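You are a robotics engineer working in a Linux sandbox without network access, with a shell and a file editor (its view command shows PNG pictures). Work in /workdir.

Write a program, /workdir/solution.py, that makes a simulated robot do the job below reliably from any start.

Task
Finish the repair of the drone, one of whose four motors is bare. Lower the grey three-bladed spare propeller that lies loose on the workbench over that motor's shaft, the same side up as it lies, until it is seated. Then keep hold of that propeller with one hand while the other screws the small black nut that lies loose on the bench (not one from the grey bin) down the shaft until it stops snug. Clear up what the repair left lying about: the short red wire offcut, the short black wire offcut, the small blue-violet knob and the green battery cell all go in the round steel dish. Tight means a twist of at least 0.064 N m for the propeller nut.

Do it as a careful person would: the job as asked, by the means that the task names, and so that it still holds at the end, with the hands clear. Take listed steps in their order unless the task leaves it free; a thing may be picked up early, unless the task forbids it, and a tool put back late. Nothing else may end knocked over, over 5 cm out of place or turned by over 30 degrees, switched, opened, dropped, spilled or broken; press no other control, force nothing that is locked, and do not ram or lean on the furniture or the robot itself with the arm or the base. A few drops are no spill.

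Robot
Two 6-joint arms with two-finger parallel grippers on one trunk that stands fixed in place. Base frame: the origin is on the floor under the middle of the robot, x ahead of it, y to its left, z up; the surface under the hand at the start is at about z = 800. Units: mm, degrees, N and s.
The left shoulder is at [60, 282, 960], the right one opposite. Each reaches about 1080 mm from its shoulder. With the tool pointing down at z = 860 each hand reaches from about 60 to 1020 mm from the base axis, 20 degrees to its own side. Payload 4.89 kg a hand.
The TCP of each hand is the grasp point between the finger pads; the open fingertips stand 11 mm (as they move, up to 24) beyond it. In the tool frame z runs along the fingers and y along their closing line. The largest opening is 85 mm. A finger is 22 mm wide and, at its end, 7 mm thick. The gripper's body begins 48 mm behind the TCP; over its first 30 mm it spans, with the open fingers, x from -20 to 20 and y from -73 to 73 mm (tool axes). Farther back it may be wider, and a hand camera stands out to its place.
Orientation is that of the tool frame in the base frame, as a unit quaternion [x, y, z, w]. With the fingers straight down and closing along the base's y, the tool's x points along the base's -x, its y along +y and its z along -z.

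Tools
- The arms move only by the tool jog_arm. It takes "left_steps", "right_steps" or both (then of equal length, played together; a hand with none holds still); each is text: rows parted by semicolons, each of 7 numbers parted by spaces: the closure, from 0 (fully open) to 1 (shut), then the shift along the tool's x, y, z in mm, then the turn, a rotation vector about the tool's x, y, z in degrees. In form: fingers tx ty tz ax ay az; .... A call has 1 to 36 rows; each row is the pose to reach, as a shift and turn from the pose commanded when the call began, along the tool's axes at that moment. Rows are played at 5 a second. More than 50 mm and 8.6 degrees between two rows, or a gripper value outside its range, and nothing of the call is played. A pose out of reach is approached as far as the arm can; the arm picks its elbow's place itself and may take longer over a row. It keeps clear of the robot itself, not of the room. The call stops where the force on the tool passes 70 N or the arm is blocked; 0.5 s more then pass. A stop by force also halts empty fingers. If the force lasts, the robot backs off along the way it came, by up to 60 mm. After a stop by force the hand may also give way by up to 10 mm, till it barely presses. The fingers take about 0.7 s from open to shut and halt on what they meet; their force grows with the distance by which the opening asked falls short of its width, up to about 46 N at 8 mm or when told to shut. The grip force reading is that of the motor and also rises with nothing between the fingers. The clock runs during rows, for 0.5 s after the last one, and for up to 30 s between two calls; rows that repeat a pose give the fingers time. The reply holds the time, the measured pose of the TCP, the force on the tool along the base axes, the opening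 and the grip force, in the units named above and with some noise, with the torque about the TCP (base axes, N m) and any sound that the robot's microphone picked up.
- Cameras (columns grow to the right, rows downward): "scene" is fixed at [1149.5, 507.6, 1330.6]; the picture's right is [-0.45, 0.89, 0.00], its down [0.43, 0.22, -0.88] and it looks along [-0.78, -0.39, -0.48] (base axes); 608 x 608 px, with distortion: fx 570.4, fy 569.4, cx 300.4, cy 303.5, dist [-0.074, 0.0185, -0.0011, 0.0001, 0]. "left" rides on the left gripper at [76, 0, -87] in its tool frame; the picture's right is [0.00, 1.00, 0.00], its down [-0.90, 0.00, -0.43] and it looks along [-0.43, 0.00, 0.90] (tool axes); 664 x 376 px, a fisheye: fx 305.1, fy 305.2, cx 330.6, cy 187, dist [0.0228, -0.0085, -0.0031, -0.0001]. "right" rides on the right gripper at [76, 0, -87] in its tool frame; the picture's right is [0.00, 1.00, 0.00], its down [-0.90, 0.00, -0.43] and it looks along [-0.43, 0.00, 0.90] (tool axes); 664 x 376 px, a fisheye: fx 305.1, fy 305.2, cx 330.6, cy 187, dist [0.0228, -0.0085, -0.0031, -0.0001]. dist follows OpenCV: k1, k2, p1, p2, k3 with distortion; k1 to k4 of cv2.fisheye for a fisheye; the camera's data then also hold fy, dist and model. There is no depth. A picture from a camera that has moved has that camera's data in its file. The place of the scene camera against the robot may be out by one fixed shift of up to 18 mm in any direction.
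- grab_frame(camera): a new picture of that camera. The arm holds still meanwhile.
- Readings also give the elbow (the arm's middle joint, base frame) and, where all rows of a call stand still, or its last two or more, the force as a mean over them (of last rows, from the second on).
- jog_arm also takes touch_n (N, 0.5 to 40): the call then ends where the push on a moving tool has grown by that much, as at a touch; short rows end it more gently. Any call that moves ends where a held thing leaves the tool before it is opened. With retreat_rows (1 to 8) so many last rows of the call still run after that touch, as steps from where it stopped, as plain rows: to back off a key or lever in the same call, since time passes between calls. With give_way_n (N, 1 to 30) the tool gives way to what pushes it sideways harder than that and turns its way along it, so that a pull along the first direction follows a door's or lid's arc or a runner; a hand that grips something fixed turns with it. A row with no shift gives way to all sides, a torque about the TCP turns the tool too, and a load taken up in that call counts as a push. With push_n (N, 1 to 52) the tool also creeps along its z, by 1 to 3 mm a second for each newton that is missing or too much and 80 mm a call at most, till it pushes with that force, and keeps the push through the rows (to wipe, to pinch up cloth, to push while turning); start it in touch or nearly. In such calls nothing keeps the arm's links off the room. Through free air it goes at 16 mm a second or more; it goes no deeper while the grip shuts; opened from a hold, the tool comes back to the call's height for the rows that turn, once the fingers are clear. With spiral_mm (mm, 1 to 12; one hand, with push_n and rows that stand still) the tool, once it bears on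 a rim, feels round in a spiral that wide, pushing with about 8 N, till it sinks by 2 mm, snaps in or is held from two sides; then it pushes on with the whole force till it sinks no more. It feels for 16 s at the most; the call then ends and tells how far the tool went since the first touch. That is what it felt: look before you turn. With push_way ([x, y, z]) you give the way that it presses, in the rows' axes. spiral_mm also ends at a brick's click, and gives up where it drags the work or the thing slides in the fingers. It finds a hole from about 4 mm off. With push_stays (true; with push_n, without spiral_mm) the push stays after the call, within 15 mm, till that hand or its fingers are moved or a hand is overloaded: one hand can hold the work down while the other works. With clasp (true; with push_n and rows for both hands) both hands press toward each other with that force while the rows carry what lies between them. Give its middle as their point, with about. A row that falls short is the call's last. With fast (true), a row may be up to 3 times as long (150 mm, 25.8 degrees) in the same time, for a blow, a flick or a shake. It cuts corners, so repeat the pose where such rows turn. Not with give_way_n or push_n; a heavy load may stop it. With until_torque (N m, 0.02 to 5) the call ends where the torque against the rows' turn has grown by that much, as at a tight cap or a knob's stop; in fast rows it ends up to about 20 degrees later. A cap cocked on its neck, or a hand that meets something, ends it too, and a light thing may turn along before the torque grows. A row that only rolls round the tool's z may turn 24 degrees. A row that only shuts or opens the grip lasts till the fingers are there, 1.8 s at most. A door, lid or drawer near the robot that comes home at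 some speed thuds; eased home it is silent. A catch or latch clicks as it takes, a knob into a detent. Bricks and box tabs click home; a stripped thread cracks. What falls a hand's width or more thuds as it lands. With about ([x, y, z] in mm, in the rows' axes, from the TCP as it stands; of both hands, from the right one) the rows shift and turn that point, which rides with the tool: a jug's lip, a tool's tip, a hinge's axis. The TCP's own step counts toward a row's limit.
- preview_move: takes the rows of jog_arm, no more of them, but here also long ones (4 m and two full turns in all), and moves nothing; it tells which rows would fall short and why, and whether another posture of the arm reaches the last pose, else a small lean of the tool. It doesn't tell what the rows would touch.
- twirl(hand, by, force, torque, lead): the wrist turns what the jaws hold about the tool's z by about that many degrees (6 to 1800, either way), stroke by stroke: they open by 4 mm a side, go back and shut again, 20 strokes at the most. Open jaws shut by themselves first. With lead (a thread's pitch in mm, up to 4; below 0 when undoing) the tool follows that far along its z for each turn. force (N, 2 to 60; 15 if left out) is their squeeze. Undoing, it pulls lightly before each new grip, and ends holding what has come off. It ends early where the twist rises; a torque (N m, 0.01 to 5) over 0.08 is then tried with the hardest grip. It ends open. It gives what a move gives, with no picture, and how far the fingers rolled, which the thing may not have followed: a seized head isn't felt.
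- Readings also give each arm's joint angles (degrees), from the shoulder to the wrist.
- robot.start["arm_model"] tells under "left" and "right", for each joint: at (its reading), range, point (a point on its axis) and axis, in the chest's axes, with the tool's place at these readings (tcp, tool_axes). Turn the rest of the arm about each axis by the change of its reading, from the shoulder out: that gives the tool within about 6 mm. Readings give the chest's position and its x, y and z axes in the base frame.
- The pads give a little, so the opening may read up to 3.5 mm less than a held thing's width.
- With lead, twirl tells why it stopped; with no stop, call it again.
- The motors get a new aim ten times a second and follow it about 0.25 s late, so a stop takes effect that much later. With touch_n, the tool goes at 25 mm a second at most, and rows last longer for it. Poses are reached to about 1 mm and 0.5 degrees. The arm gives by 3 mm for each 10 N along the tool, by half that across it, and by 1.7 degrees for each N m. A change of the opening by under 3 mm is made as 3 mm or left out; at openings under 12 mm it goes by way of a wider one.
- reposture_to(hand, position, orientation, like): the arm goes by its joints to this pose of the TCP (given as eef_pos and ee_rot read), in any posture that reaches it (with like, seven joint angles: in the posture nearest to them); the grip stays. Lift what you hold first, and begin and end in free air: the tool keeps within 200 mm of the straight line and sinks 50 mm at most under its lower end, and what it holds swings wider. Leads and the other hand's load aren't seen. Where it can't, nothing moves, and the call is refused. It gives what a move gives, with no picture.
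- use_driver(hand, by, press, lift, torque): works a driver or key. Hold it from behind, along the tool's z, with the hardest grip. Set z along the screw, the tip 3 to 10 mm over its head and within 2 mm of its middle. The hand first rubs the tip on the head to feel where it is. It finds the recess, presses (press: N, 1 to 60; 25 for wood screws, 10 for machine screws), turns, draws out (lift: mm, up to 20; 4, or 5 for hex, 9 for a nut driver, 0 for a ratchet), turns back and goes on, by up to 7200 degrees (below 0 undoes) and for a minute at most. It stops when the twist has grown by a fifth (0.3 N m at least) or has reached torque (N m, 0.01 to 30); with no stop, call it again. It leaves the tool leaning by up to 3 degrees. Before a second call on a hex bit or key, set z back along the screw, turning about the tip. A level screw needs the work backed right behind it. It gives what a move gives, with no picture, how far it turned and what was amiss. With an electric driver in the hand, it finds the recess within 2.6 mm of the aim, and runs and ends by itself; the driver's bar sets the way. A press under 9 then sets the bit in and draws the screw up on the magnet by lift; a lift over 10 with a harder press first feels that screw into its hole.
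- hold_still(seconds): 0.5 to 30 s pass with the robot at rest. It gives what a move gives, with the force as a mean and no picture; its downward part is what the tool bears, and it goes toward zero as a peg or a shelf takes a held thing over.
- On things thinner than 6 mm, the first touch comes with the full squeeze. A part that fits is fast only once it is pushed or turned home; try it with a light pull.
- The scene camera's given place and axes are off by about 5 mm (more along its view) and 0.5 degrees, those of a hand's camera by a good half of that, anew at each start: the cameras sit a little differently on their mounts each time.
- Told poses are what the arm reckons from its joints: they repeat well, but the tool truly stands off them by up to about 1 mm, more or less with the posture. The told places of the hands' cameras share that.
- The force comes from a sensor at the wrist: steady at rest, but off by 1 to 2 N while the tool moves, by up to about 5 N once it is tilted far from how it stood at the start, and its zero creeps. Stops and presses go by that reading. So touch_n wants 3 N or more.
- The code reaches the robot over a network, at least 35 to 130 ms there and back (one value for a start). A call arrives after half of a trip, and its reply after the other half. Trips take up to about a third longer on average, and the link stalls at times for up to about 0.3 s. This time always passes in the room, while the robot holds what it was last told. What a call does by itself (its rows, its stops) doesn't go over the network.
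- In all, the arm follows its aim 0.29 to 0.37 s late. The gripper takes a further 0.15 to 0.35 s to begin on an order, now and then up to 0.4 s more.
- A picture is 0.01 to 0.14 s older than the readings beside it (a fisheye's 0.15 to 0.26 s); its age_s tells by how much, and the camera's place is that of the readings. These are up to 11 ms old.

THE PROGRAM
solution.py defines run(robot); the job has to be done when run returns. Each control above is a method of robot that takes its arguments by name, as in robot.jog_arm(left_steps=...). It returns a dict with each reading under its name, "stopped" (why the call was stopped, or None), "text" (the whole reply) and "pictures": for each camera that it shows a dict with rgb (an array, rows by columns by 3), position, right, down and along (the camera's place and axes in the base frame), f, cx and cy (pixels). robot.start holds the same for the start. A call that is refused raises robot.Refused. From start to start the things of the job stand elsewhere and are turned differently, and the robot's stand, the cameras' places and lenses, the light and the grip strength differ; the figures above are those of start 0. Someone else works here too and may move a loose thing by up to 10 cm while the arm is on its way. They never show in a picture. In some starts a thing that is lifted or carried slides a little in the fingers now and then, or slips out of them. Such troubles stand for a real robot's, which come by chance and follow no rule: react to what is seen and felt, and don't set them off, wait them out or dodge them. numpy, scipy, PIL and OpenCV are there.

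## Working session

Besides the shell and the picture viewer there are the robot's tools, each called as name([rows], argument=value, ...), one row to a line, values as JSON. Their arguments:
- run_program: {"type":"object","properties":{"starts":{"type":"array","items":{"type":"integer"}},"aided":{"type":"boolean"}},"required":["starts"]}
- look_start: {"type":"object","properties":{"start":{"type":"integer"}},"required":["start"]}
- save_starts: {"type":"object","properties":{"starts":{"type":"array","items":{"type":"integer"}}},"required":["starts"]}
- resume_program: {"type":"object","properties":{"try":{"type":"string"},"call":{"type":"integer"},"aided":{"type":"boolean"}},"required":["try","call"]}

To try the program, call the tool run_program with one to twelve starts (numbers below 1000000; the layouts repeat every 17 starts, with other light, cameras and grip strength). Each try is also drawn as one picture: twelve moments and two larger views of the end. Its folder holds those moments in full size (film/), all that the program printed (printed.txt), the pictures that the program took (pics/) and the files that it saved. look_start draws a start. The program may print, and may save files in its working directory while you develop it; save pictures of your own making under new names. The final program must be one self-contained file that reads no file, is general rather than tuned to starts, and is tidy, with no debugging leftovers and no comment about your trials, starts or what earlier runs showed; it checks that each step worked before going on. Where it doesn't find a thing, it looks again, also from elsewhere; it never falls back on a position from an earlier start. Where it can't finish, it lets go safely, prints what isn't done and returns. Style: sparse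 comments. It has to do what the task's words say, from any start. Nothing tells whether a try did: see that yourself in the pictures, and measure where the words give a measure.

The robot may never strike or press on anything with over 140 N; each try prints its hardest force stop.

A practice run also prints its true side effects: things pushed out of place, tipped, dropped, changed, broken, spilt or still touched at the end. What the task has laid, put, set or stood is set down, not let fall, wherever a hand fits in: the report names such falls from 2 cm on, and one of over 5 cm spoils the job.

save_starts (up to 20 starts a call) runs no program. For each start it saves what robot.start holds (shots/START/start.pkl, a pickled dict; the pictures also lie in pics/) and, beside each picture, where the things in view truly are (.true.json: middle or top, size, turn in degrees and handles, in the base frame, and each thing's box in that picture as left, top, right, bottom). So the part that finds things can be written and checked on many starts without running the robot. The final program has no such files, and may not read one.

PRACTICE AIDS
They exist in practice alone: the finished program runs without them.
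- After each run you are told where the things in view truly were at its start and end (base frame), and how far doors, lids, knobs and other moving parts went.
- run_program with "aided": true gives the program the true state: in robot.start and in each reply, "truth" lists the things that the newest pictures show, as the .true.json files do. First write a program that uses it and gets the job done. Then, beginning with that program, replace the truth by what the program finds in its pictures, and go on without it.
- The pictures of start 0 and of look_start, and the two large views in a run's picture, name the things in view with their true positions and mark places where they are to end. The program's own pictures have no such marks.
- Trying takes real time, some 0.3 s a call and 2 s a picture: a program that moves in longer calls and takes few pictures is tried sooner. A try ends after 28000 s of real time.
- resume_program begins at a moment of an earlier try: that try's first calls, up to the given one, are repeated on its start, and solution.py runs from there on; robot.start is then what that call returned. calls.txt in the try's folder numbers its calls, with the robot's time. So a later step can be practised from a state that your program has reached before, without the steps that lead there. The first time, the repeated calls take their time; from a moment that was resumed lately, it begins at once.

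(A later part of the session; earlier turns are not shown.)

```bash
cd /workdir; sed -n 330,613p src/d_job.py; cat src/z_dev.py
```

```text
        rest, hand.snapped = hand.force[2], False
        for _ in range(3):
            hub = self.aim_hub(hub, axes)
            if self.lower_onto_shaft(hub - HUB_HEIGHT * axes.T @ UP, axes, 16, 5):
                break
        else:
            raise Trouble('the hub does not go over the shaft')
        hand.held_width = None
        self.press_until_snap(rest, 28)
        hand.open(26)
        hand.go(hand.place + 40 * UP, pace=10)

    def mounted_propeller(self):
        views = [self.view_of(self.left, self.shaft, twist) for twist in (90, 0)]
        rotor = find_rotor(views, self.shaft, 8, MOTOR_TOP + 5.5, 1.0)
        if rotor.score < 0.25:
            return None
        tops = [find_shaft_top(view, rotor.place, 3) for view in views]
        self.shaft = np.mean([top.place for top in tops if top.score > 0.25] or [self.shaft], 0)
        return rotor

    def fit_propeller(self):
        if self.shaft is None:
            self.find_shaft()
        if 'propeller' not in self.lifted or not self.mounted_propeller():
            self.put_on_propeller()
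        if not self.left.snapped:
            self.press_hub()
        self.rotor = self.mounted_propeller()
        if not self.rotor:
            raise Trouble('the propeller is not on the motor')
        self.rods += blades(self.rotor)
        if not self.left.snapped:
            print('The propeller is on the shaft, but was not heard to snap home.')

    # ------------------------------------------------------------ the nut

    def hold_propeller(self):
        hand = self.right
        towards = bearing(SHOULDERS['right'] - self.shaft)
        place, axes = blade_grip(self.shaft, towards + wrap(self.rotor.angle - towards, 120))
        self.rotor = None
        hand.width = 40
        hand.travel(place - 40 * axes[:, 2], axes)
        hand.go(place, axes, pace=8)
        hand.width = 11
        hand.nudge(0, rows=4)
        if hand.opening < 12.5:
            raise Trouble('the blade is not between the fingers')

    def let_go_of_propeller(self):
        hand = self.right
        if hand.place[2] < CRUISE - 5:
            hand.open(40)
        hand.park()

    def aim_nut(self, depth, axes):
        """Holds the nut over the shaft and measures both in one picture; gives the nut's foot in the tool."""
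        hand = self.left
        hand.travel(at_height(self.shaft, BENCH + 150), axes)
        view = hand.look()
        top = find_shaft_top(view, self.shaft, 3)
        if top.score > 0.25:
            self.shaft = top.place
        offset, clearness = nut_in_fingers(view, hand.place, hand.axes, depth - 3.5)
        if clearness > 0.15 and abs(offset) > 5:
            raise Trouble('the nut has shifted in the fingers')
        return np.array([offset if clearness > 0.15 else 0.0, 0.0, depth])

    def nut_lies_on_side(self):
        """Feels how tall the nut stands on the bench."""
        hand = self.left
        nut, views = self.locate(hand, 'nut')
        place, axes = self.roomiest(hand, self.grips(hand, 'nut', nut), GRIPS['nut'].width, views)
        hand.width = 0.0
        hand.travel(place + 15 * UP, axes)
        hand.reach(place + 4 * UP, pace=1, touch_n=4)
        return hand.place[2] - finger_reach(0) > BENCH + NUT_HEIGHT + 0.5

    def tip_nut_over(self):
        """Lets the held nut down on open bench at a steep lean, so that it comes to lie another way."""
        hand = self.left
        spots = [np.array([x, y, BENCH + 1]) for x in range(360, 561, 40) for y in range(20, 421, 40)]
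        options = [(*corner_at(point, hand.facing(point) + twist, 60, 9), 0)
                   for point in spots for twist in (-90, -45, 0, 45, 90)]
        hand.rise()
        place, axes = self.roomiest(hand, options, 60, self.overviews)
        hand.travel(at_height(place, CRUISE), axes)
        hand.go(place + 25 * UP, axes, pace=15)
        hand.set_down(place, axes)
        self.last_seen['nut'] = place + finger_reach(9) * axes[:, 2]
        hand.go(at_height(place, CRUISE), pace=15)

    def put_on_nut(self, axes):
        hand = self.left
        for _ in range(8):
            if 'nut' not in self.lifted or not self.nut_lies_on_side():
                break
            self.take(hand, 'nut')
            self.tip_nut_over()
        self.take(hand, 'nut')
        depth, self.nut_turns = hand.taken_at[0][2] - BENCH, 0.0
        hand.travel(at_height(self.shaft + [0, 100, 0], CRUISE), axes)
        self.hold_propeller()
        for _ in range(3):
            sunk = self.lower_onto_shaft(self.aim_nut(depth, axes), axes, 8.5, 3.3)
            if sunk > 7:
                hand.rise()
                self.let_go_of_propeller()
                self.tip_nut_over()
                raise Trouble('it was upside down and passed the thread')
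            if sunk:
                return
        raise Trouble('the nut does not go over the shaft')

    def nut_level(self, turns):
        """The TCP's place for gripping the nut after so many turns."""
        to_go = THREAD_PITCH * np.clip(THREAD_TURNS - turns, 0, THREAD_TURNS)
        return at_height(self.shaft, MOTOR_TOP + HUB_HEIGHT + to_go + GRIPS['nut'].tips + finger_reach(9))

    def nut_is_on_shaft(self, axes):
        hand = self.left
        hand.width = 20
        hand.travel(self.shaft + (finger_reach(9) + 6) * UP, axes)
        hand.go(self.nut_level(THREAD_TURNS - 1), axes, pace=2, touch_n=6)
        hand.open(0)
        width = hand.opening
        hand.open(16)
        return width > 6.5

    def turn_nut(self, degrees):
        """Tells whether the nut came to a stop."""
        hand = self.left
        stopped = hand.use(self.robot.twirl, hand='left', by=degrees, force=20, torque=TIGHT,
                           lead=float(np.copysign(THREAD_PITCH, degrees)))
        self.nut_turns += np.copysign(hand.readings['fingers rolled'], degrees) / 360
        if stopped and 'twist' not in stopped:
            raise Trouble(stopped)
        return bool(stopped)

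    def screw_down(self):
        hand, eased = self.left, False
        hand.open(16)
        for _ in range(6):
            hand.settle(self.nut_level(self.nut_turns))
            if self.turn_nut(1080):
                if eased or self.nut_turns > THREAD_TURNS - 1.5:
                    return
                self.turn_nut(-270)
                eased = True
        raise Trouble('the nut does not get tight')

    def fit_nut(self):
        axes = pointing_down(bearing(SHOULDERS['right'] - self.shaft) + 95)
        self.rotor = self.rotor or self.mounted_propeller()
        if not self.rotor:
            raise Trouble('the propeller is not on the motor')
        if 'nut' in self.lifted and self.nut_is_on_shaft(axes):
            self.hold_propeller()
        else:
            self.put_on_nut(axes)
        self.screw_down()
        self.left.rise()
        self.let_go_of_propeller()

    # ------------------------------------------------------------ clearing up

    def placings(self, name, middle):
        """Poses of the loaded right hand that put the thing's middle near its slot in the dish."""
        hand = self.right
        lean = np.degrees(np.arcsin(hand.taken_at[1][2, 0]))
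        x, y, direction = SLOTS[name]
        for share, turn, skew in itertools.product((1, 0.8, 0.5), (0, 180), (0, -15, 15, -45, 45, 90)):
            axes = pointing_down(direction + turn + skew, lean)
            place = at_height(self.dish + [share * x, share * y, 0], DISH_FLOOR + KINDS[name].height) - axes @ middle
            roll = abs(hand.twist(place, axes) - hand.twist(hand.place, hand.axes))
            yield place, axes, 300 * (1 - share) + 3 * abs(skew) + roll / 20

    def carry(self, place, axes, views):
        """Takes what the right hand holds to over a pose, low and over bare bench where it can."""
        hand = self.right
        shape = np.concatenate([hand_points(hand.opening), [(x, 0, 24) for x in (-35, -20, 20, 35)]])
        for lift, detour in [*itertools.product((0, 25), (0, -60, 60, -120, 120)), (65, 0)]:
            start = drawn_back(hand.place, hand.axes, lift), hand.axes
            goal = drawn_back(place, axes, max(start[0][2] - place[2], 35)), axes
            direct = hand.route(start, goal, 10)
            halfway, half_turned = direct[len(direct) // 2]
            halfway = halfway + detour * heading(bearing(goal[0] - start[0]) + 90), half_turned
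            poses = hand.route(start, halfway, 10) + hand.route(halfway, goal, 10)
            if self.crowding(np.array([p + shape @ a.T for p, a in poses]), views).max() < 20:
                break
        for pose in [start] * (lift > 0) + [halfway] * (detour != 0) + [goal]:
            hand.go(*pose, pace=25)

    def follow_dish(self, view):
        """Tells whether the dish still stands where it did, and keeps track of it."""
        dish = find_dish(view, self.dish, 110)
        if dish.score < 0.27:
            self.dish = None
            raise Trouble('the dish is not where it was')
        stayed = apart(dish.place, self.dish) < 5
        if not stayed:
            self.dish = self.last_seen['dish'] = dish.place
        return stayed

    def lies_in_dish(self, name):
        kind = KINDS[name]
        for twist in (0, 120):
            view = self.view_of(self.right, self.dish, twist)
            self.follow_dish(view)
            x, y = square(view.half + 1e-6, view.step)
            middle = view.slide(at_height(self.dish, DISH_FLOOR + kind.height), BENCH) - view.centre
            mask = view.colours[kind.colour]
            if kind.colour == 'dark':
                light = view.tint.mean(2)
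                mask = mask & (light < 0.65 * cv2.morphologyEx(light, cv2.MORPH_CLOSE, disc(5 / view.step)))
            mask = mask & (np.hypot(x - middle[0], y - middle[1]) < FLOOR_RADIUS)
            if patches(mask, 0.6 * kind.length[0] * kind.thickness[0] / view.step ** 2).any():
                return True
        return False

    def clear_away(self, name):
        hand = self.right
        if self.dish is None:
            self.dish = self.locate(hand, 'dish')[0].place
        if name in self.lifted and self.lies_in_dish(name):
            return
        thing, views = self.take(hand, name)
        middle = hand.taken_at[1].T @ (thing.place - hand.taken_at[0]) * [1, 0, 1]
        for _ in range(3):
            place, axes = self.roomiest(hand, self.placings(name, middle), hand.opening + 8, views)
            self.carry(place, axes, views)
            views.append(hand.look())
            if self.follow_dish(views[-1]):
                break
        else:
            raise Trouble('the dish is not clear to see')
        hand.set_down(place, axes)
        if not self.lies_in_dish(name):
            raise Trouble('it is not in the dish')

    # ------------------------------------------------------------ the whole

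    def attempt(self, title, step, name=None, tries=8):
        for _ in range(tries):
            try:
                step()
                return True
            except (Trouble, self.robot.Refused) as trouble:
                print(f'{title}: {trouble}')
                if isinstance(trouble, Slipped):
                    self.last_seen[name] = (self.right if name in SLOTS else self.left).place
                self.get_clear(name)
        print(f'NOT DONE: {title}')
        return False

    def get_clear(self, name):
        for _ in range(2):
            try:
                if name == 'nut':
                    if self.left.held_width is None:
                        self.left.back_off()
                    self.left.rise()
                    self.let_go_of_propeller()
                self.left.back_off()
                self.right.back_off()
                return
            except (Trouble, self.robot.Refused) as trouble:
                print(f'getting clear: {trouble}')

    def run(self):
        self.attempt('look over the bench', self.survey)
        if self.attempt('fit the propeller', self.fit_propeller, 'propeller'):
            self.attempt('screw down the nut', self.fit_nut, 'nut')
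        else:
            print('NOT DONE: screw down the nut')
        self.attempt('move the left hand away', self.left.park)
        for name in SLOTS:
            self.attempt(f'put the {name} in the dish', lambda: self.clear_away(name), name)
        self.attempt('move the right hand away', self.right.park)


def run(robot):
    Job(robot).run()


# ==== DEV TAIL
import time as _t, functools as _f, traceback as _tb
np.set_printoptions(precision=2, suppress=True, linewidth=200)
_S = {'n': 0, 'truth': [], 'clock': 0}
def _short(x):
    if isinstance(x, Sighting): return f'S({x.place} a{x.angle:.0f} s{x.score:.2f})'
    if isinstance(x, np.ndarray):
        if x.shape == (3, 3): return f'yaw{wrap(bearing(x[:,1])-90):.0f}/lean{np.degrees(np.arcsin(x[2,0])):.0f}'
        return str(x) if x.size < 9 else 'arr'
    if isinstance(x, (tuple, list)): return '(' + ','.join(_short(i) for i in x[:6]) + ')'
    if isinstance(x, (float, np.floating)): return f'{x:.2f}'
    if isinstance(x, (str, int, bool, np.bool_, type(None))): return str(x)
    return '_'
_print = print
def _log(*a):
    with open('log.txt', 'a') as f: _print(f"[{_S['n']} {_S['clock']:.0f}s]", *a, file=f)
def print(*a): _log('PRINT', *a); _print(f"[{_S['n']}]", *a)
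def _trace(owner, name, args=True):
    fn = owner[name] if isinstance(owner, dict) else getattr(owner, name)
    @_f.wraps(fn)
    def w(*a, **k):
        r = fn(*a, **k); _log(name, _short([x for x in a if isinstance(x, str)]) if args else '', '->', _short(r)); return r
    owner.__setitem__(name, w) if isinstance(owner, dict) else setattr(owner, name, w)
for _n in ('find_spokes', 'find_rotor', 'find_dish', 'find_hub', 'find_shaft_top', 'nut_in_fingers'): _trace(globals(), _n)
for _n in ('agreed', 'roomiest', 'aim_hub', 'aim_nut', 'lower_onto_shaft', 'lies_in_dish', 'attempt', 'nut_is_on_shaft', 'nut_lies_on_side'): _trace(Job, _n)
_cal = Hand.calibrate
def _c(self, marks):
    r = _cal(self, marks)
    e = [View(v.picture, self.mount).pixel(at_height(r, p[2])) - v.pixel(p) for v, p in marks]
    _log('calibrate', self.side, self.mount, r, 'n', len(marks), 'res', np.abs(e).max().round(2)); return r
Hand.calibrate = _c
_crowd = Job.crowding
def _cr(self, *a, **k):
    r = _crowd(self, *a, **k); _log('crowding min/median/max', _short((r.min(), np.median(r), r.max()))); return r
Job.crowding = _cr
class _Robot:
    def __init__(s, r): s.r = r; s.start = r.start; s.Refused = r.Refused
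    def __getattr__(s, name):
        def call(**k):
            r = getattr(s.r, name)(**k); _S['n'] += 1; _S['clock'] = r.get('clock', _S['clock'])
            if name == 'preview_move':
                if 'short' in r['text']: _log('  preview', r['text'].split(':')[2].split(';')[0])
                return r
            if r.get('truth') and name == 'grab_frame':
                t = [(q['name'][-9:], *[round(c) for c in q['centre']], q.get('yaw'), q.get('tilt')) for q in r['truth']
                     if any(w in q['name'] for w in ('spare', 'offcut', 'control knob', 'lithium', 'dish', 'propeller'))]
                new = [q for q in t if q not in _S['truth']]; _S['truth'] += new
                if new: _log('TRUTH', new)
            if name != 'grab_frame':
                h = k.get('hand') or ('left' if 'left_steps' in k else 'right')
                ex = [l for l in r['text'].split('\n') if l and not l.startswith(('left', 'right', 'chest', 'clock'))]
                opt = {a: b for a, b in k.items() if not a.endswith('steps') and a not in ('push_way', 'hand')}
                opt.pop('fast', 0)
                if ex or opt or r[h + '_eef_pos'][2] < 925:
                    _log(' ', h[0], opt or '', r[h + '_eef_pos'], 'F', r[h + '_force'], 'op', r[h + '_opening'], *ex)
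            return r
        return call
def run(robot):
    t0 = _t.time(); Job(_Robot(robot)).run(); print('real', round(_t.time() - t0), 'cpu', round(_t.process_time()), 'clock', _S['clock'])
```

```bash
cd /workdir; cat dev/lg.sh; grep -n "spiral\|lower_onto\|aim_hub\|aim_nut\|PRINT\|attempt" runs/029_start14/log.txt | cut -c1-260; echo; grep -n "spiral\|lower_onto\|aim_hub\|aim_nut\|PRINT\|attempt" runs/029_start17/log.txt | cut -c1-260; echo;  grep -n "spiral\|lower_onto\|aim_hub\|aim_nut\|PRINT\|attempt" runs/029_start18/log.txt | cut -c1-260
```

```text
# usage: lg.sh run from to
awk -v a=$2 -v b=$3 '{n=substr($1,2)+0; if(n>=a&&n<=b)print}' /workdir/runs/$1/log.txt | grep -v "find_spokes\|crowding" | sed "s/the force on the tool changed.*/TOUCH/; s/stopped in row [0-9]* (\(left\|right\) hand)://; s/{'touch_n': \([0-9]*\)}/t\1/; s/{'by': 1080.*0.8}/twirl/; s/; the commanded.*//" | cut -c1-${4:-190}
7:[13 18s] attempt (look over the bench) -> True
54:[63 110s] aim_hub () -> [-9.73 -0.45 18.04]
59:[68 133s]   l {'push_n': 8, 'spiral_mm': 3} [702.3, -22.0, 898.5] F [-0.4, -0.8, 2.3] op 12.9 the left tool went since the first touch: [1.3, 0.9, -14.1] stopped in row 6 (left hand): it sank and bears again, or is held from two sides; the commanded pose is
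60:[68 133s] lower_onto_shaft () -> 14.49
73:[84 152s] attempt (fit the propeller,propeller) -> True
90:[113 201s] aim_nut () -> [-0.7  0.  26.2]
94:[116 207s] lower_onto_shaft () -> 4.29
106:[130 411s] attempt (screw down the nut,nut) -> True
107:[131 414s] attempt (move the left hand away) -> True
149:[173 477s] attempt (put the red wire in the dish,red wire) -> True
174:[203 522s] attempt (put the black wire in the dish,black wire) -> True
208:[236 569s] attempt (put the knob in the dish,knob) -> True
232:[266 612s] attempt (put the cell in the dish,cell) -> True
233:[267 614s] attempt (move the right hand away) -> True
234:[267 614s] PRINT real 1004 cpu 53 clock 614.5

5:[13 19s] attempt (look over the bench) -> True
53:[62 112s] aim_hub () -> [-9.14 -0.27 18.15]
58:[67 126s]   l {'push_n': 8, 'spiral_mm': 3} [750.4, 76.1, 897.8] F [0.0, 1.3, -0.2] op 13.2 the left tool went since the first touch: [-0.9, -2.3, -13.9] stopped in row 6 (left hand): it sank and bears again, or is held from two sides; the commanded pose is
59:[67 126s] lower_onto_shaft () -> 14.99
83:[96 165s] attempt (fit the propeller,propeller) -> True
99:[124 215s] aim_nut () -> [ 0.9  0.  25.9]
103:[127 221s] lower_onto_shaft () -> 4.29
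112:[138 422s] attempt (screw down the nut,nut) -> True
113:[139 425s] attempt (move the left hand away) -> True
149:[179 482s] attempt (put the red wire in the dish,red wire) -> True
171:[208 524s] attempt (put the black wire in the dish,black wire) -> True
194:[238 567s] attempt (put the knob in the dish,knob) -> True
221:[269 614s] attempt (put the cell in the dish,cell) -> True
222:[270 617s] attempt (move the right hand away) -> True
223:[270 617s] PRINT real 1010 cpu 53 clock 616.9

5:[13 18s] attempt (look over the bench) -> True
54:[62 108s] aim_hub () -> [-9.14 -0.26 18.28]
59:[67 121s]   l {'push_n': 8, 'spiral_mm': 3} [802.4, 77.5, 898.6] F [0.2, -1.0, 0.8] op 13.1 the left tool went since the first touch: [1.4, 0.0, -13.8] stopped in row 6 (left hand): it sank and bears again, or is held from two sides; the commanded pose is n
60:[67 121s] lower_onto_shaft () -> 14.30
72:[82 138s] attempt (fit the propeller,propeller) -> True
89:[111 188s] aim_nut () -> [-1.6  0.  26.1]
93:[114 194s] lower_onto_shaft () -> 3.99
104:[127 373s] attempt (screw down the nut,nut) -> True
105:[128 376s] attempt (move the left hand away) -> True
142:[176 433s] attempt (put the red wire in the dish,red wire) -> True
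153:[196 463s] PRINT put the black wire in the dish: the fingers did not close on it
177:[227 506s] attempt (put the black wire in the dish,black wire) -> True
199:[256 545s] attempt (put the knob in the dish,knob) -> True
221:[285 586s] attempt (put the cell in the dish,cell) -> True
222:[286 589s] attempt (move the right hand away) -> True
223:[286 589s] PRINT real 941 cpu 60 clock 588.7
```

```bash
cd /workdir; sh dev/lg.sh 029_start18 176 212 200; echo ----; sh dev/lg.sh 029_start14 60 130 200
```

```text
[176 433s] TRUTH [('re offcut', 533, -240, 816, 78.0, 0)]
[176 433s] find_dish () -> S([ 538.14 -261.76  830.  ] a0 s0.39)
[176 433s] lies_in_dish (red wire) -> True
[176 433s] attempt (put the red wire in the dish,red wire) -> True
[186 445s] agreed (black wire) -> S([ 702.46 -145.15  802.3 ] a83 s2.00)
[187 445s] roomiest () -> ([ 700.87 -157.78  826.55],yaw-82/lean15)
[189 451s]   r  [702.4, -170.5, 874.6] F [1.0, 0.6, -0.2] op 22.1
[191 454s]   r t8 [701.3, -160.1, 834.1] F [0.6, 0.4, 0.2] op 22.1
[192 455s]   r t8 [700.5, -157.9, 830.8] F [0.2, 0.4, -0.2] op 22.1
[193 457s]   r t8 [700.5, -157.9, 829.9] F [0.2, 0.6, -0.1] op 22.1
[194 459s]   r t4 [700.7, -157.9, 826.1] F [0.3, 0.4, 0.6] op 22.1  TOUCH
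[195 461s]   r  [701.3, -158.0, 828.9] F [0.7, -0.4, 5.6] op 0.0
[196 463s]   r  [701.3, -158.0, 829.2] F [0.5, 0.4, -0.4] op 14.1
[196 463s] PRINT put the black wire in the dish: the fingers did not close on it
[200 467s] TRUTH [('re offcut', 700, -142, 802, -78.0, 0)]
[207 476s] agreed (black wire) -> S([ 698.63 -144.15  802.3 ] a-80 s2.00)
[208 476s] roomiest () -> ([ 700.75 -156.7   826.55],yaw-80/lean15)
[210 481s]   r  [703.1, -169.8, 874.5] F [0.6, 0.2, -0.3] op 22.4
[212 484s]   r t8 [700.5, -158.7, 834.2] F [0.6, -0.1, -0.1] op 22.4
----
[62 110s]   l  [698.6, 24.3, 923.8] F [0.3, -0.4, 0.4] op 13.3
[63 110s] TRUTH [('propeller', 715, 23, 899, 63.0, 0)]
[63 110s] find_hub () -> S([699.01  24.39 903.11] a0 s0.71)
[63 110s] aim_hub () -> [-9.73 -0.45 18.04]
[64 113s]   l  [701.0, -23.1, 919.4] F [-0.2, 0.1, 0.9] op 13.3
[65 114s]   l t8 [701.2, -22.9, 916.3] F [-0.1, -0.7, 0.6] op 13.3
[66 116s]   l t6 [701.0, -22.9, 912.2] F [-0.2, -0.6, 1.5] op 13.3  TOUCH
[67 118s]   l {'push_n': 8} [700.9, -22.9, 912.2] F [-0.8, -0.4, 8.4] op 13.3
[68 133s]   l {'push_n': 8, 'spiral_mm': 3} [702.3, -22.0, 898.5] F [-0.4, -0.8, 2.3] op 12.9 the left tool went since the first touch: [1.3, 0.9, -14.1]  it sank and bears again, or is held from two 
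[68 133s] lower_onto_shaft () -> 14.49
[69 134s]   l  [702.2, -22.1, 898.4] F [-0.2, -0.7, 6.2] op 12.9
[70 135s]   l  [702.3, -22.0, 898.3] F [-0.7, -0.7, 10.3] op 12.9
[71 136s]   l  [702.3, -21.9, 898.3] F [-1.5, -0.2, 15.9] op 12.9
[72 138s]   l  [702.3, -21.9, 898.2] F [-2.2, -0.2, 19.1] op 12.9
[73 139s]   l  [702.3, -21.8, 898.1] F [-3.0, 0.3, 24.3] op 12.9
[74 140s]   l  [701.9, -21.8, 897.1] F [-6.3, 2.8, 26.0] op 12.9 heard: snap
[75 141s]   l  [702.0, -21.8, 896.9] F [0.0, -0.6, 6.8] op 12.9
[76 143s]   l  [702.0, -21.8, 896.9] F [0.1, -0.9, 0.7] op 25.9
[81 149s] TRUTH [('propeller', 719, -24, 873, 62.0, 0), ('eller nut', 651, -210, 879, 180.0, 0), ('propeller', 643, -197, 873, 180.0, 0)]
[84 152s] find_rotor () -> S([703.34 -22.91 873.  ] a82 s0.40)
[84 152s] find_shaft_top () -> S([703.25 -23.29 884.5 ] a0 s0.62)
[84 152s] find_shaft_top () -> S([702.51 -22.25 884.5 ] a0 s0.52)
[84 152s] attempt (fit the propeller,propeller) -> True
[94 167s] agreed (nut) -> S([520.66 -50.12 802.  ] a32 s3.00)
[95 167s] roomiest () -> ([520.66 -50.12 826.09],yaw-81/lean0)
[97 173s]   l  [521.1, -50.1, 876.5] F [0.5, -0.7, 0.0] op 19.9
[99 176s]   l t8 [520.9, -50.4, 834.5] F [-0.4, -0.6, 0.3] op 19.9
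[100 178s]   l t8 [519.8, -50.3, 829.4] F [0.4, -0.9, 0.3] op 19.9
[101 179s]   l t8 [520.8, -50.4, 829.3] F [0.4, -0.5, 0.2] op 19.9
[102 180s]   l t6 [520.9, -50.4, 826.1] F [0.5, -0.6, 0.1] op 19.9
[103 182s]   l  [520.9, -50.4, 826.2] F [0.6, -0.6, 0.3] op 9.1
[104 184s]   l  [521.1, -49.5, 870.6] F [-0.2, -0.5, -0.6] op 9.1
[108 193s]   r  [610.3, -69.0, 897.9] F [0.8, 0.1, -1.3] op 40.2
[109 196s]   r  [636.5, -50.8, 874.0] F [1.3, -0.2, -1.5] op 40.2
[110 198s]   r  [636.4, -50.5, 874.0] F [0.2, -2.3, -1.7] op 16.1
[113 201s] TRUTH [('propeller', 719, -23, 873, 63.0, 0), ('eller nut', 702, -22, 928, -163.0, 1)]
[113 201s] find_shaft_top () -> S([702.82 -22.29 884.5 ] a0 s0.57)
[113 201s] nut_in_fingers () -> (-0.70,0.71)
[113 201s] aim_nut () -> [-0.7  0.  26.2]
[114 203s]   l  [702.9, -21.9, 917.2] F [0.1, -0.1, -0.1] op 8.8
[115 204s]   l t8 [702.9, -22.2, 913.6] F [0.2, -0.4, -0.3] op 8.8
[116 207s]   l t6 [702.8, -22.3, 906.4] F [0.2, -0.7, 0.8] op 8.0  TOUCH
[116 207s] lower_onto_shaft () -> 4.29
[117 208s]   l  [702.8, -22.3, 906.4] F [0.3, -0.5, 0.3] op 16.1
[118 210s]   l t8 [702.8, -22.3, 906.5] F [0.4, -0.4, 0.2] op 16.1
[119 211s]   l t8 [702.8, -23.3, 906.4] F [0.3, -0.3, 0.1] op 16.1
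[120 274s]   l twirl [702.5, -22.5, 903.9] F [0.0, -0.1, -0.4] op 14.0 fingers rolled: 1010.0 strokes: 7
[121 275s]   l t8 [702.4, -23.6, 904.0] F [0.2, -0.2, 0.1] op 17.1
[122 276s]   l t8 [702.4, -23.5, 904.1] F [-0.1, -0.5, 0.1] op 17.1
[123 278s]   l t8 [703.4, -23.7, 903.9] F [-0.3, -0.3, -0.2] op 17.1
[124 339s]   l twirl [703.1, -22.3, 901.7] F [0.3, 0.2, -0.3] op 14.0 fingers rolled: 900.0 strokes: 6
[125 340s]   l t8 [702.6, -23.0, 901.9] F [0.4, -0.1, -0.3] op 17.1
[126 403s]   l twirl [702.5, -22.7, 901.3] F [-0.2, -0.4, 0.3] op 14.3 fingers rolled: 341.0 strokes: 8 stopped: the twist at the wrist rose to the torque asked for
[128 407s]   r  [636.2, -50.5, 873.7] F [1.4, -0.3, -1.9] op 39.9
[130 411s] attempt (screw down the nut,nut) -> True
```

```bash
cd /workdir; ls runs/029_start14 runs/029_start14/film; cat runs/029_start14/printed.txt; for s in 14 17 10 6; do echo "== $s"; grep "TRUTH" runs/029_start$s/log.txt | grep -i "propeller\|eller nut" | cut -c1-220; grep "rolled" runs/029_start$s/log.txt | cut -c1-20,85-260; done
```

```text
runs/029_start14:
calls.txt
film
film.png
log.txt
pics
printed.txt
solution.py

runs/029_start14/film:
00_0s.png
01_18s.png
02_45s.png
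03_70s.png
04_92s.png
05_113s.png
06_158s.png
07_186s.png
08_274s.png
09_425s.png
10_525s.png
11_615s.png
[267] real 1004 cpu 53 clock 614.5
== 14
[3 4s] TRUTH [('propeller', 452, 335, 805, -114.0, 0), ('hium cell', 298, -173, 809, 155.0, 0), ('arts dish', 403, -358, 815, 127.0, 0), ('trol knob', 508, -137, 810, 173.0, 0), ('re offcut', 484, -46, 802, 75.0, 0), ('r
[8 12s] TRUTH [('eller nut', 651, -210, 879, -180.0, 0), ('propeller', 642, -197, 873, -180.0, 0)]
[10 14s] TRUTH [('eller nut', 520, -50, 803, 180.0, 0)]
[63 110s] TRUTH [('propeller', 715, 23, 899, 63.0, 0)]
[81 149s] TRUTH [('propeller', 719, -24, 873, 62.0, 0), ('eller nut', 651, -210, 879, 180.0, 0), ('propeller', 643, -197, 873, 180.0, 0)]
[113 201s] TRUTH [('propeller', 719, -23, 873, 63.0, 0), ('eller nut', 702, -22, 928, -163.0, 1)]
[134 417s] TRUTH [('propeller', 719, -24, 873, 63.0, 0)]
[144 429s] TRUTH [('eller nut', 703, -23, 879, -168.0, 0)]
[120 274s]   l {'by' 903.9] F [0.0, -0.1, -0.4] op 14.0 fingers rolled: 1010.0 strokes: 7
[124 339s]   l {'by' 901.7] F [0.3, 0.2, -0.3] op 14.0 fingers rolled: 900.0 strokes: 6
[126 403s]   l {'by' 901.3] F [-0.2, -0.4, 0.3] op 14.3 fingers rolled: 341.0 strokes: 8 stopped: the twist at the wrist rose to the torque asked for
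== 17
[3 4s] TRUTH [('propeller', 481, 427, 805, -15.0, 0), ('hium cell', 319, -85, 809, 17.0, 0), ('arts dish', 481, -291, 815, -122.0, 0), ('trol knob', 386, -76, 810, -37.0, 0), ('re offcut', 436, 1, 802, -35.0, 0), ('re of
[5 7s] TRUTH [('eller nut', 701, -110, 879, 180.0, 0), ('propeller', 692, -97, 873, 180.0, 0)]
[62 112s] TRUTH [('propeller', 736, 136, 898, -172.0, 0), ('eller nut', 570, 50, 803, 180.0, 0)]
[93 163s] TRUTH [('propeller', 742, 89, 873, -171.0, 0), ('eller nut', 701, -112, 879, -180.0, 0), ('propeller', 692, -99, 873, -180.0, 0)]
[124 215s] TRUTH [('propeller', 742, 89, 873, -172.0, 0), ('eller nut', 750, 77, 927, 125.0, 0)]
[142 428s] TRUTH [('propeller', 742, 90, 873, -171.0, 0)]
[152 440s] TRUTH [('eller nut', 700, -111, 879, -180.0, 0), ('propeller', 692, -98, 873, -180.0, 0), ('eller nut', 751, 76, 879, 126.0, 0)]
[131 290s]   l {'by'903.9] F [-0.7, -0.2, -0.1] op 14.0 fingers rolled: 1010.0 strokes: 7
[133 354s]   l {'by'902.3] F [0.0, -0.5, -0.2] op 14.0 fingers rolled: 900.0 strokes: 6
[134 414s]   l {'by'901.3] F [-0.2, 0.3, 0.2] op 14.3 fingers rolled: 421.0 strokes: 7 stopped: the twist at the wrist rose to the torque asked for
== 10
[3 4s] TRUTH [('propeller', 382, 385, 805, -139.0, 0), ('hium cell', 300, -107, 809, -94.0, 0), ('arts dish', 409, -256, 815, -71.0, 0), ('trol knob', 415, -110, 810, 25.0, 0), ('re offcut', 508, -18, 802, -84.0, 0), ('r
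[5 6s] TRUTH [('eller nut', 701, -160, 879, 180.0, 0), ('propeller', 692, -147, 873, 180.0, 0)]
[10 14s] TRUTH [('eller nut', 570, 0, 803, 180.0, 0)]
[62 103s] TRUTH [('propeller', 763, 72, 899, 66.0, 0)]
[76 125s] TRUTH [('propeller', 768, 27, 873, 66.0, 0)]
[107 170s] TRUTH [('propeller', 768, 27, 873, 67.0, 0), ('eller nut', 752, 27, 927, -152.0, 0)]
[128 359s] TRUTH [('propeller', 768, 28, 873, 67.0, 0), ('eller nut', 700, -160, 879, 180.0, 0)]
[138 370s] TRUTH [('eller nut', 752, 27, 879, 155.0, 0)]
[114 244s]   l {'by'904.5] F [0.3, 0.1, -0.7] op 14.7 fingers rolled: 1010.0 strokes: 7
[116 306s]   l {'by'903.8] F [0.6, -0.1, -0.7] op 14.7 fingers rolled: 900.0 strokes: 6
[120 346s]   l {'by'901.6] F [0.2, 0.1, -1.0] op 14.7 fingers rolled: 329.0 strokes: 4 stopped: the twist at the wrist rose to the torque asked for
== 6
[3 4s] TRUTH [('propeller', 482, 403, 805, 145.0, 0), ('hium cell', 412, -44, 809, -48.0, 0), ('arts dish', 496, -175, 815, -172.0, 0), ('trol knob', 495, -71, 810, -171.0, 0), ('re offcut', 536, 64, 802, -89.0, 0), ('re
[5 7s] TRUTH [('eller nut', 701, -160, 879, 180.0, 0), ('propeller', 692, -147, 873, 180.0, 0), ('eller nut', 570, 0, 803, 180.0, 0)]
[62 105s] TRUTH [('propeller', 740, 60, 899, -55.0, 1)]
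[78 130s] TRUTH [('propeller', 743, 13, 873, -56.0, 0)]
[110 178s] TRUTH [('propeller', 743, 14, 873, -58.0, 0), ('eller nut', 752, 28, 927, 148.0, 1)]
[127 365s] TRUTH [('eller nut', 700, -159, 879, 180.0, 0)]
[137 376s] TRUTH [('eller nut', 752, 28, 879, 147.0, 0)]
[115 251s]   l {'by'903.2] F [0.2, 0.5, -0.1] op 14.9 fingers rolled: 1010.0 strokes: 7
[117 315s]   l {'by'903.3] F [0.0, 0.3, -0.4] op 14.9 fingers rolled: 900.0 strokes: 6
[119 352s]   l {'by'902.0] F [0.4, 0.0, 0.0] op 15.2 fingers rolled: 251.0 strokes: 4 stopped: the twist at the wrist rose to the torque asked for
```

run_program(starts=[100,101,102,103,104,105,106,107,108,109,110,111], aided=true)

```text
start 100: the program ran to its end; ended at 702 s after 342 calls; force stops 0; side effects: none; picture: runs/030_start100/film.png
truly, at the start (base frame, mm): drone motor middle [702.0, 27.0, 859.0], turned to 0.0 degrees (shut 0.0, open 360.0); clockwise spare propeller middle [347.0, 356.0, 805.0], turned -95.0 degrees; lithium cell middle [320.0, -147.0, 809.0], turned -4.0 degrees; steel parts dish middle [447.0, -347.0, 815.0], turned -15.0 degrees; control knob middle [393.0, -155.0, 810.0], turned -54.0 degrees; wire offcut middle [500.0, -84.0, 802.0], turned 159.0 degrees; wire offcut middle [532.0, -199.0, 802.0], turned 89.0 degrees; pitch stick middle [638.0, 314.0, 861.0], turned to 0.0 degrees (shut -28.0, open 28.0); masking tape middle [440.0, 170.0, 812.0], turned 180.0 degrees; deep kit box catch middle [585.0, -304.0, 854.0], turned to 90.0 degrees (shut 0.0, open 90.0); glass fuse middle [546.0, 250.0, 802.0], turned -90.0 degrees; propeller nut middle [651.0, -160.0, 879.0], turned 180.0 degrees; anticlockwise propeller middle [642.0, -147.0, 873.0], turned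 180.0 degrees; drone motor middle [651.0, -160.0, 859.0], turned to -0.0 degrees (shut 0.0, open 360.0); joystick module middle [612.0, -344.0, 851.0], turned 67.0 degrees; deep kit box catch middle [551.0, -385.0, 854.0], turned to 90.0 degrees (shut 0.0, open 90.0)
truly, at the end (base frame, mm): drone motor middle [691.0, 36.0, 859.0], turned to -1.8 degrees (shut 0.0, open 360.0); clockwise spare propeller middle [684.0, 22.0, 873.0], turned -50.0 degrees; lithium cell middle [469.0, -347.0, 823.0], turned 0.0 degrees; steel parts dish middle [447.0, -347.0, 815.0], turned -15.0 degrees; control knob middle [418.0, -349.0, 824.0], turned -105.0 degrees; wire offcut middle [437.0, -327.0, 816.0], turned -81.0 degrees; wire offcut middle [441.0, -369.0, 816.0], turned 81.0 degrees; deep kit box catch middle [551.0, -385.0, 854.0], turned to 90.0 degrees (shut 0.0, open 90.0); servo plug middle [566.0, -388.0, 857.0], turned 167.0 degrees; servo lead middle [613.0, -436.0, 863.0]; servo horn middle [637.0, -441.0, 866.0], turned to -0.0 degrees (shut -90.0, open 90.0); throttle stick middle [626.0, 406.0, 858.0], turned to -28.0 degrees (shut -28.0, open 28.0); plastic cell tub middle [535.0, 575.0, 818.0], turned -176.0 degrees; deep kit box catch middle [585.0, -304.0, 854.0], turned to 90.0 degrees (shut 0.0, open 90.0); supply power button middle [490.0, -646.0, 829.0], slid to -0.0 (shut 0.0, open 3.0); joystick module middle [612.0, -344.0, 851.0], turned 67.0 degrees
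truly, parts that move: drone motor turns from 0 (shut) to 360 (open) degrees: 0 at the start, -1 to 4 on the way, 4 at the end; pitch stick turns from -28 (shut) to 28 (open) degrees: 0 at the start, 0 to 0 on the way, 0 at the end; deep kit box catch turns from 0 (shut) to 90 (open) degrees: 90 at the start, 90 to 90 on the way, 90 at the end; drone motor turns from 0 (shut) to 360 (open) degrees: -0 at the start, -0 to -0 on the way, -0 at the end; deep kit box catch turns from 0 (shut) to 90 (open) degrees: 90 at the start, 90 to 90 on the way, 90 at the end; drone motor turns from 0 (shut) to 360 (open) degrees: 0 at the start, -2.4 to 4 on the way, -1.8 at the end; deep kit box catch turns from 0 (shut) to 90 (open) degrees: 90 at the start, 90 to 90 on the way, 90 at the end; radio power switch slides from 0 (shut) to 8 (open) mm: -0 at the start, -0 to -0 on the way, -0 at the end
[101] screw down the nut: it slipped out of the fingers
[160] screw down the nut: the left hand did not get there (stopped in row 3 (right hand): the held thing left the tool; the commanded pose is now the measured one)
[162] getting clear: the right hand did not get there (stopped in row 1 (left hand): the held thing left the tool; the commanded pose is now the measured one)
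[166] getting clear: it slipped out of the fingers
[309] put the cell in the dish: it has been moved
[342] real 1276 cpu 66 clock 702.4

start 101: the program ran to its end; ended at 609 s after 303 calls; force stops 1, the hardest at 94 N; side effects: none; picture: runs/030_start101/film.png
truly, at the start (base frame, mm): drone motor middle [752.0, 77.0, 859.0], turned to 0.0 degrees (shut 0.0, open 360.0); clockwise spare propeller middle [467.0, 433.0, 805.0], turned -83.0 degrees; lithium cell middle [410.0, -88.0, 809.0], turned -166.0 degrees; steel parts dish middle [444.0, -211.0, 815.0], turned 95.0 degrees; control knob middle [532.0, -61.0, 810.0], turned 159.0 degrees; wire offcut middle [470.0, 26.0, 802.0], turned 161.0 degrees; wire offcut middle [580.0, 9.0, 802.0], turned 168.0 degrees; deep kit box catch middle [635.0, -254.0, 854.0], turned to 90.0 degrees (shut 0.0, open 90.0); deep kit box catch middle [601.0, -335.0, 854.0], turned to 90.0 degrees (shut 0.0, open 90.0); propeller nut middle [701.0, -110.0, 879.0], turned 180.0 degrees; servo plug middle [616.0, -338.0, 857.0], turned 167.0 degrees; anticlockwise propeller middle [692.0, -97.0, 873.0], turned 180.0 degrees; pitch stick middle [688.0, 364.0, 861.0], turned to 0.0 degrees (shut -28.0, open 28.0); joystick module middle [662.0, -294.0, 851.0], turned 67.0 degrees; thumb stick middle [675.0, -300.0, 851.0], turned to -0.0 degrees (shut -25.0, open 25.0); drone motor middle [701.0, -110.0, 859.0], turned to -0.0 degrees (shut 0.0, open 360.0)
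truly, at the end (base frame, mm): drone motor middle [753.0, 78.0, 859.0], turned to -21.6 degrees (shut 0.0, open 360.0); clockwise spare propeller middle [769.0, 79.0, 873.0], turned 69.0 degrees; lithium cell middle [466.0, -210.0, 823.0], turned 0.0 degrees; steel parts dish middle [444.0, -211.0, 815.0], turned 95.0 degrees; control knob middle [416.0, -212.0, 824.0], turned 118.0 degrees; wire offcut middle [435.0, -191.0, 816.0], turned -76.0 degrees; wire offcut middle [439.0, -234.0, 816.0], turned 101.0 degrees; voltage knob middle [483.0, -678.0, 884.0], turned to 0.0 degrees (shut 0.0, open 270.0); supply power button middle [540.0, -596.0, 829.0], slid to -0.0 (shut 0.0, open 3.0); deep kit box catch middle [601.0, -335.0, 854.0], turned to 90.0 degrees (shut 0.0, open 90.0); servo plug middle [616.0, -338.0, 857.0], turned 167.0 degrees; output button middle [521.0, -629.0, 829.0], slid to -0.0 (shut 0.0, open 3.0); servo lead middle [663.0, -386.0, 863.0]; marker pen middle [330.0, -660.0, 809.0], turned -100.0 degrees; bench power supply middle [561.0, -670.0, 864.0], turned -120.0 degrees; throttle stick middle [676.0, 456.0, 858.0], turned to -28.0 degrees (shut -28.0, open 28.0)
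truly, parts that move: drone motor turns from 0 (shut) to 360 (open) degrees: 0 at the start, 0 to 0.1 on the way, 0.1 at the end; deep kit box catch turns from 0 (shut) to 90 (open) degrees: 90 at the start, 90 to 90 on the way, 90 at the end; deep kit box catch turns from 0 (shut) to 90 (open) degrees: 90 at the start, 90 to 90 on the way, 90 at the end; pitch stick turns from -28 (shut) to 28 (open) degrees: 0 at the start, 0 to 0 on the way, 0 at the end; thumb stick turns from -25 (shut) to 25 (open) degrees: -0 at the start, -0 to -0 on the way, -0 at the end; drone motor turns from 0 (shut) to 360 (open) degrees: -0 at the start, -0 to -0 on the way, 0 at the end; drone motor turns from 0 (shut) to 360 (open) degrees: 0 at the start, -21.6 to 0 on the way, -21.6 at the end; voltage knob turns from 0 (shut) to 270 (open) degrees: 0 at the start, 0 to 0 on the way, 0 at the end
[159] put the red wire in the dish: it slipped out of the fingers
[272] put the cell in the dish: it has been moved
[303] real 1098 cpu 60 clock 608.6

start 102: the program ran to its end; ended at 547 s after 271 calls; force stops 0; side effects: none; picture: runs/030_start102/film.png
truly, at the start (base frame, mm): drone motor middle [752.0, 77.0, 859.0], turned to 0.0 degrees (shut 0.0, open 360.0); clockwise spare propeller middle [481.0, 427.0, 805.0], turned -15.0 degrees; lithium cell middle [319.0, -85.0, 809.0], turned 17.0 degrees; steel parts dish middle [481.0, -291.0, 815.0], turned -122.0 degrees; control knob middle [386.0, -76.0, 810.0], turned -37.0 degrees; wire offcut middle [436.0, 1.0, 802.0], turned -35.0 degrees; wire offcut middle [503.0, -39.0, 802.0], turned -57.0 degrees; deep kit box catch middle [635.0, -254.0, 854.0], turned to 90.0 degrees (shut 0.0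, open 90.0); joystick module middle [662.0, -294.0, 851.0], turned 67.0 degrees; thumb stick middle [675.0, -300.0, 851.0], turned to -0.0 degrees (shut -25.0, open 25.0); propeller nut middle [701.0, -110.0, 879.0], turned 180.0 degrees; anticlockwise propeller middle [692.0, -97.0, 873.0], turned 180.0 degrees; servo plug middle [616.0, -338.0, 857.0], turned 167.0 degrees; buzzer middle [706.0, -286.0, 846.0], turned 170.0 degrees; deep kit box catch middle [601.0, -335.0, 854.0], turned to 90.0 degrees (shut 0.0, open 90.0); sensor board middle [681.0, -239.0, 833.0], turned -113.0 degrees
truly, at the end (base frame, mm): drone motor middle [752.0, 78.0, 859.0], turned to -0.8 degrees (shut 0.0, open 360.0); clockwise spare propeller middle [742.0, 90.0, 873.0], turned -168.0 degrees; lithium cell middle [505.0, -290.0, 823.0], turned 1.0 degrees; steel parts dish middle [481.0, -291.0, 815.0], turned -122.0 degrees; control knob middle [452.0, -290.0, 824.0], turned -83.0 degrees; wire offcut middle [477.0, -269.0, 816.0], turned 78.0 degrees; wire offcut middle [477.0, -313.0, 816.0], turned 101.0 degrees; voltage knob middle [483.0, -678.0, 884.0], turned to 0.0 degrees (shut 0.0, open 270.0); supply power button middle [540.0, -596.0, 829.0], slid to -0.0 (shut 0.0, open 3.0); deep kit box catch middle [601.0, -335.0, 854.0], turned to 90.0 degrees (shut 0.0, open 90.0); servo plug middle [616.0, -338.0, 857.0], turned 167.0 degrees; output button middle [521.0, -629.0, 829.0], slid to -0.0 (shut 0.0, open 3.0); servo lead middle [663.0, -386.0, 863.0]; marker pen middle [330.0, -660.0, 809.0], turned -100.0 degrees; bench power supply middle [561.0, -670.0, 864.0], turned -120.0 degrees; throttle stick middle [676.0, 456.0, 858.0], turned to -28.0 degrees (shut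 -28.0, open 28.0)
truly, parts that move: drone motor turns from 0 (shut) to 360 (open) degrees: 0 at the start, -0.8 to 0 on the way, -0.8 at the end; deep kit box catch turns from 0 (shut) to 90 (open) degrees: 90 at the start, 90 to 90 on the way, 90 at the end; thumb stick turns from -25 (shut) to 25 (open) degrees: -0 at the start, -0 to -0 on the way, -0 at the end; deep kit box catch turns from 0 (shut) to 90 (open) degrees: 90 at the start, 90 to 90 on the way, 90 at the end; voltage knob turns from 0 (shut) to 270 (open) degrees: 0 at the start, 0 to 0 on the way, 0 at the end; supply power button slides from 0 (shut) to 3 (open) mm: -0 at the start, -0 to -0 on the way, -0 at the end; deep kit box catch turns from 0 (shut) to 90 (open) degrees: 90 at the start, 90 to 90 on the way, 90 at the end; pitch stick turns from -28 (shut) to 28 (open) degrees: 0 at the start, 0 to 0 on the way, 0 at the end
[271] real 1041 cpu 53 clock 547.4

start 103: the program ran to its end; ended at 529 s after 251 calls; force stops 0; side effects: none; picture: runs/030_start103/film.png
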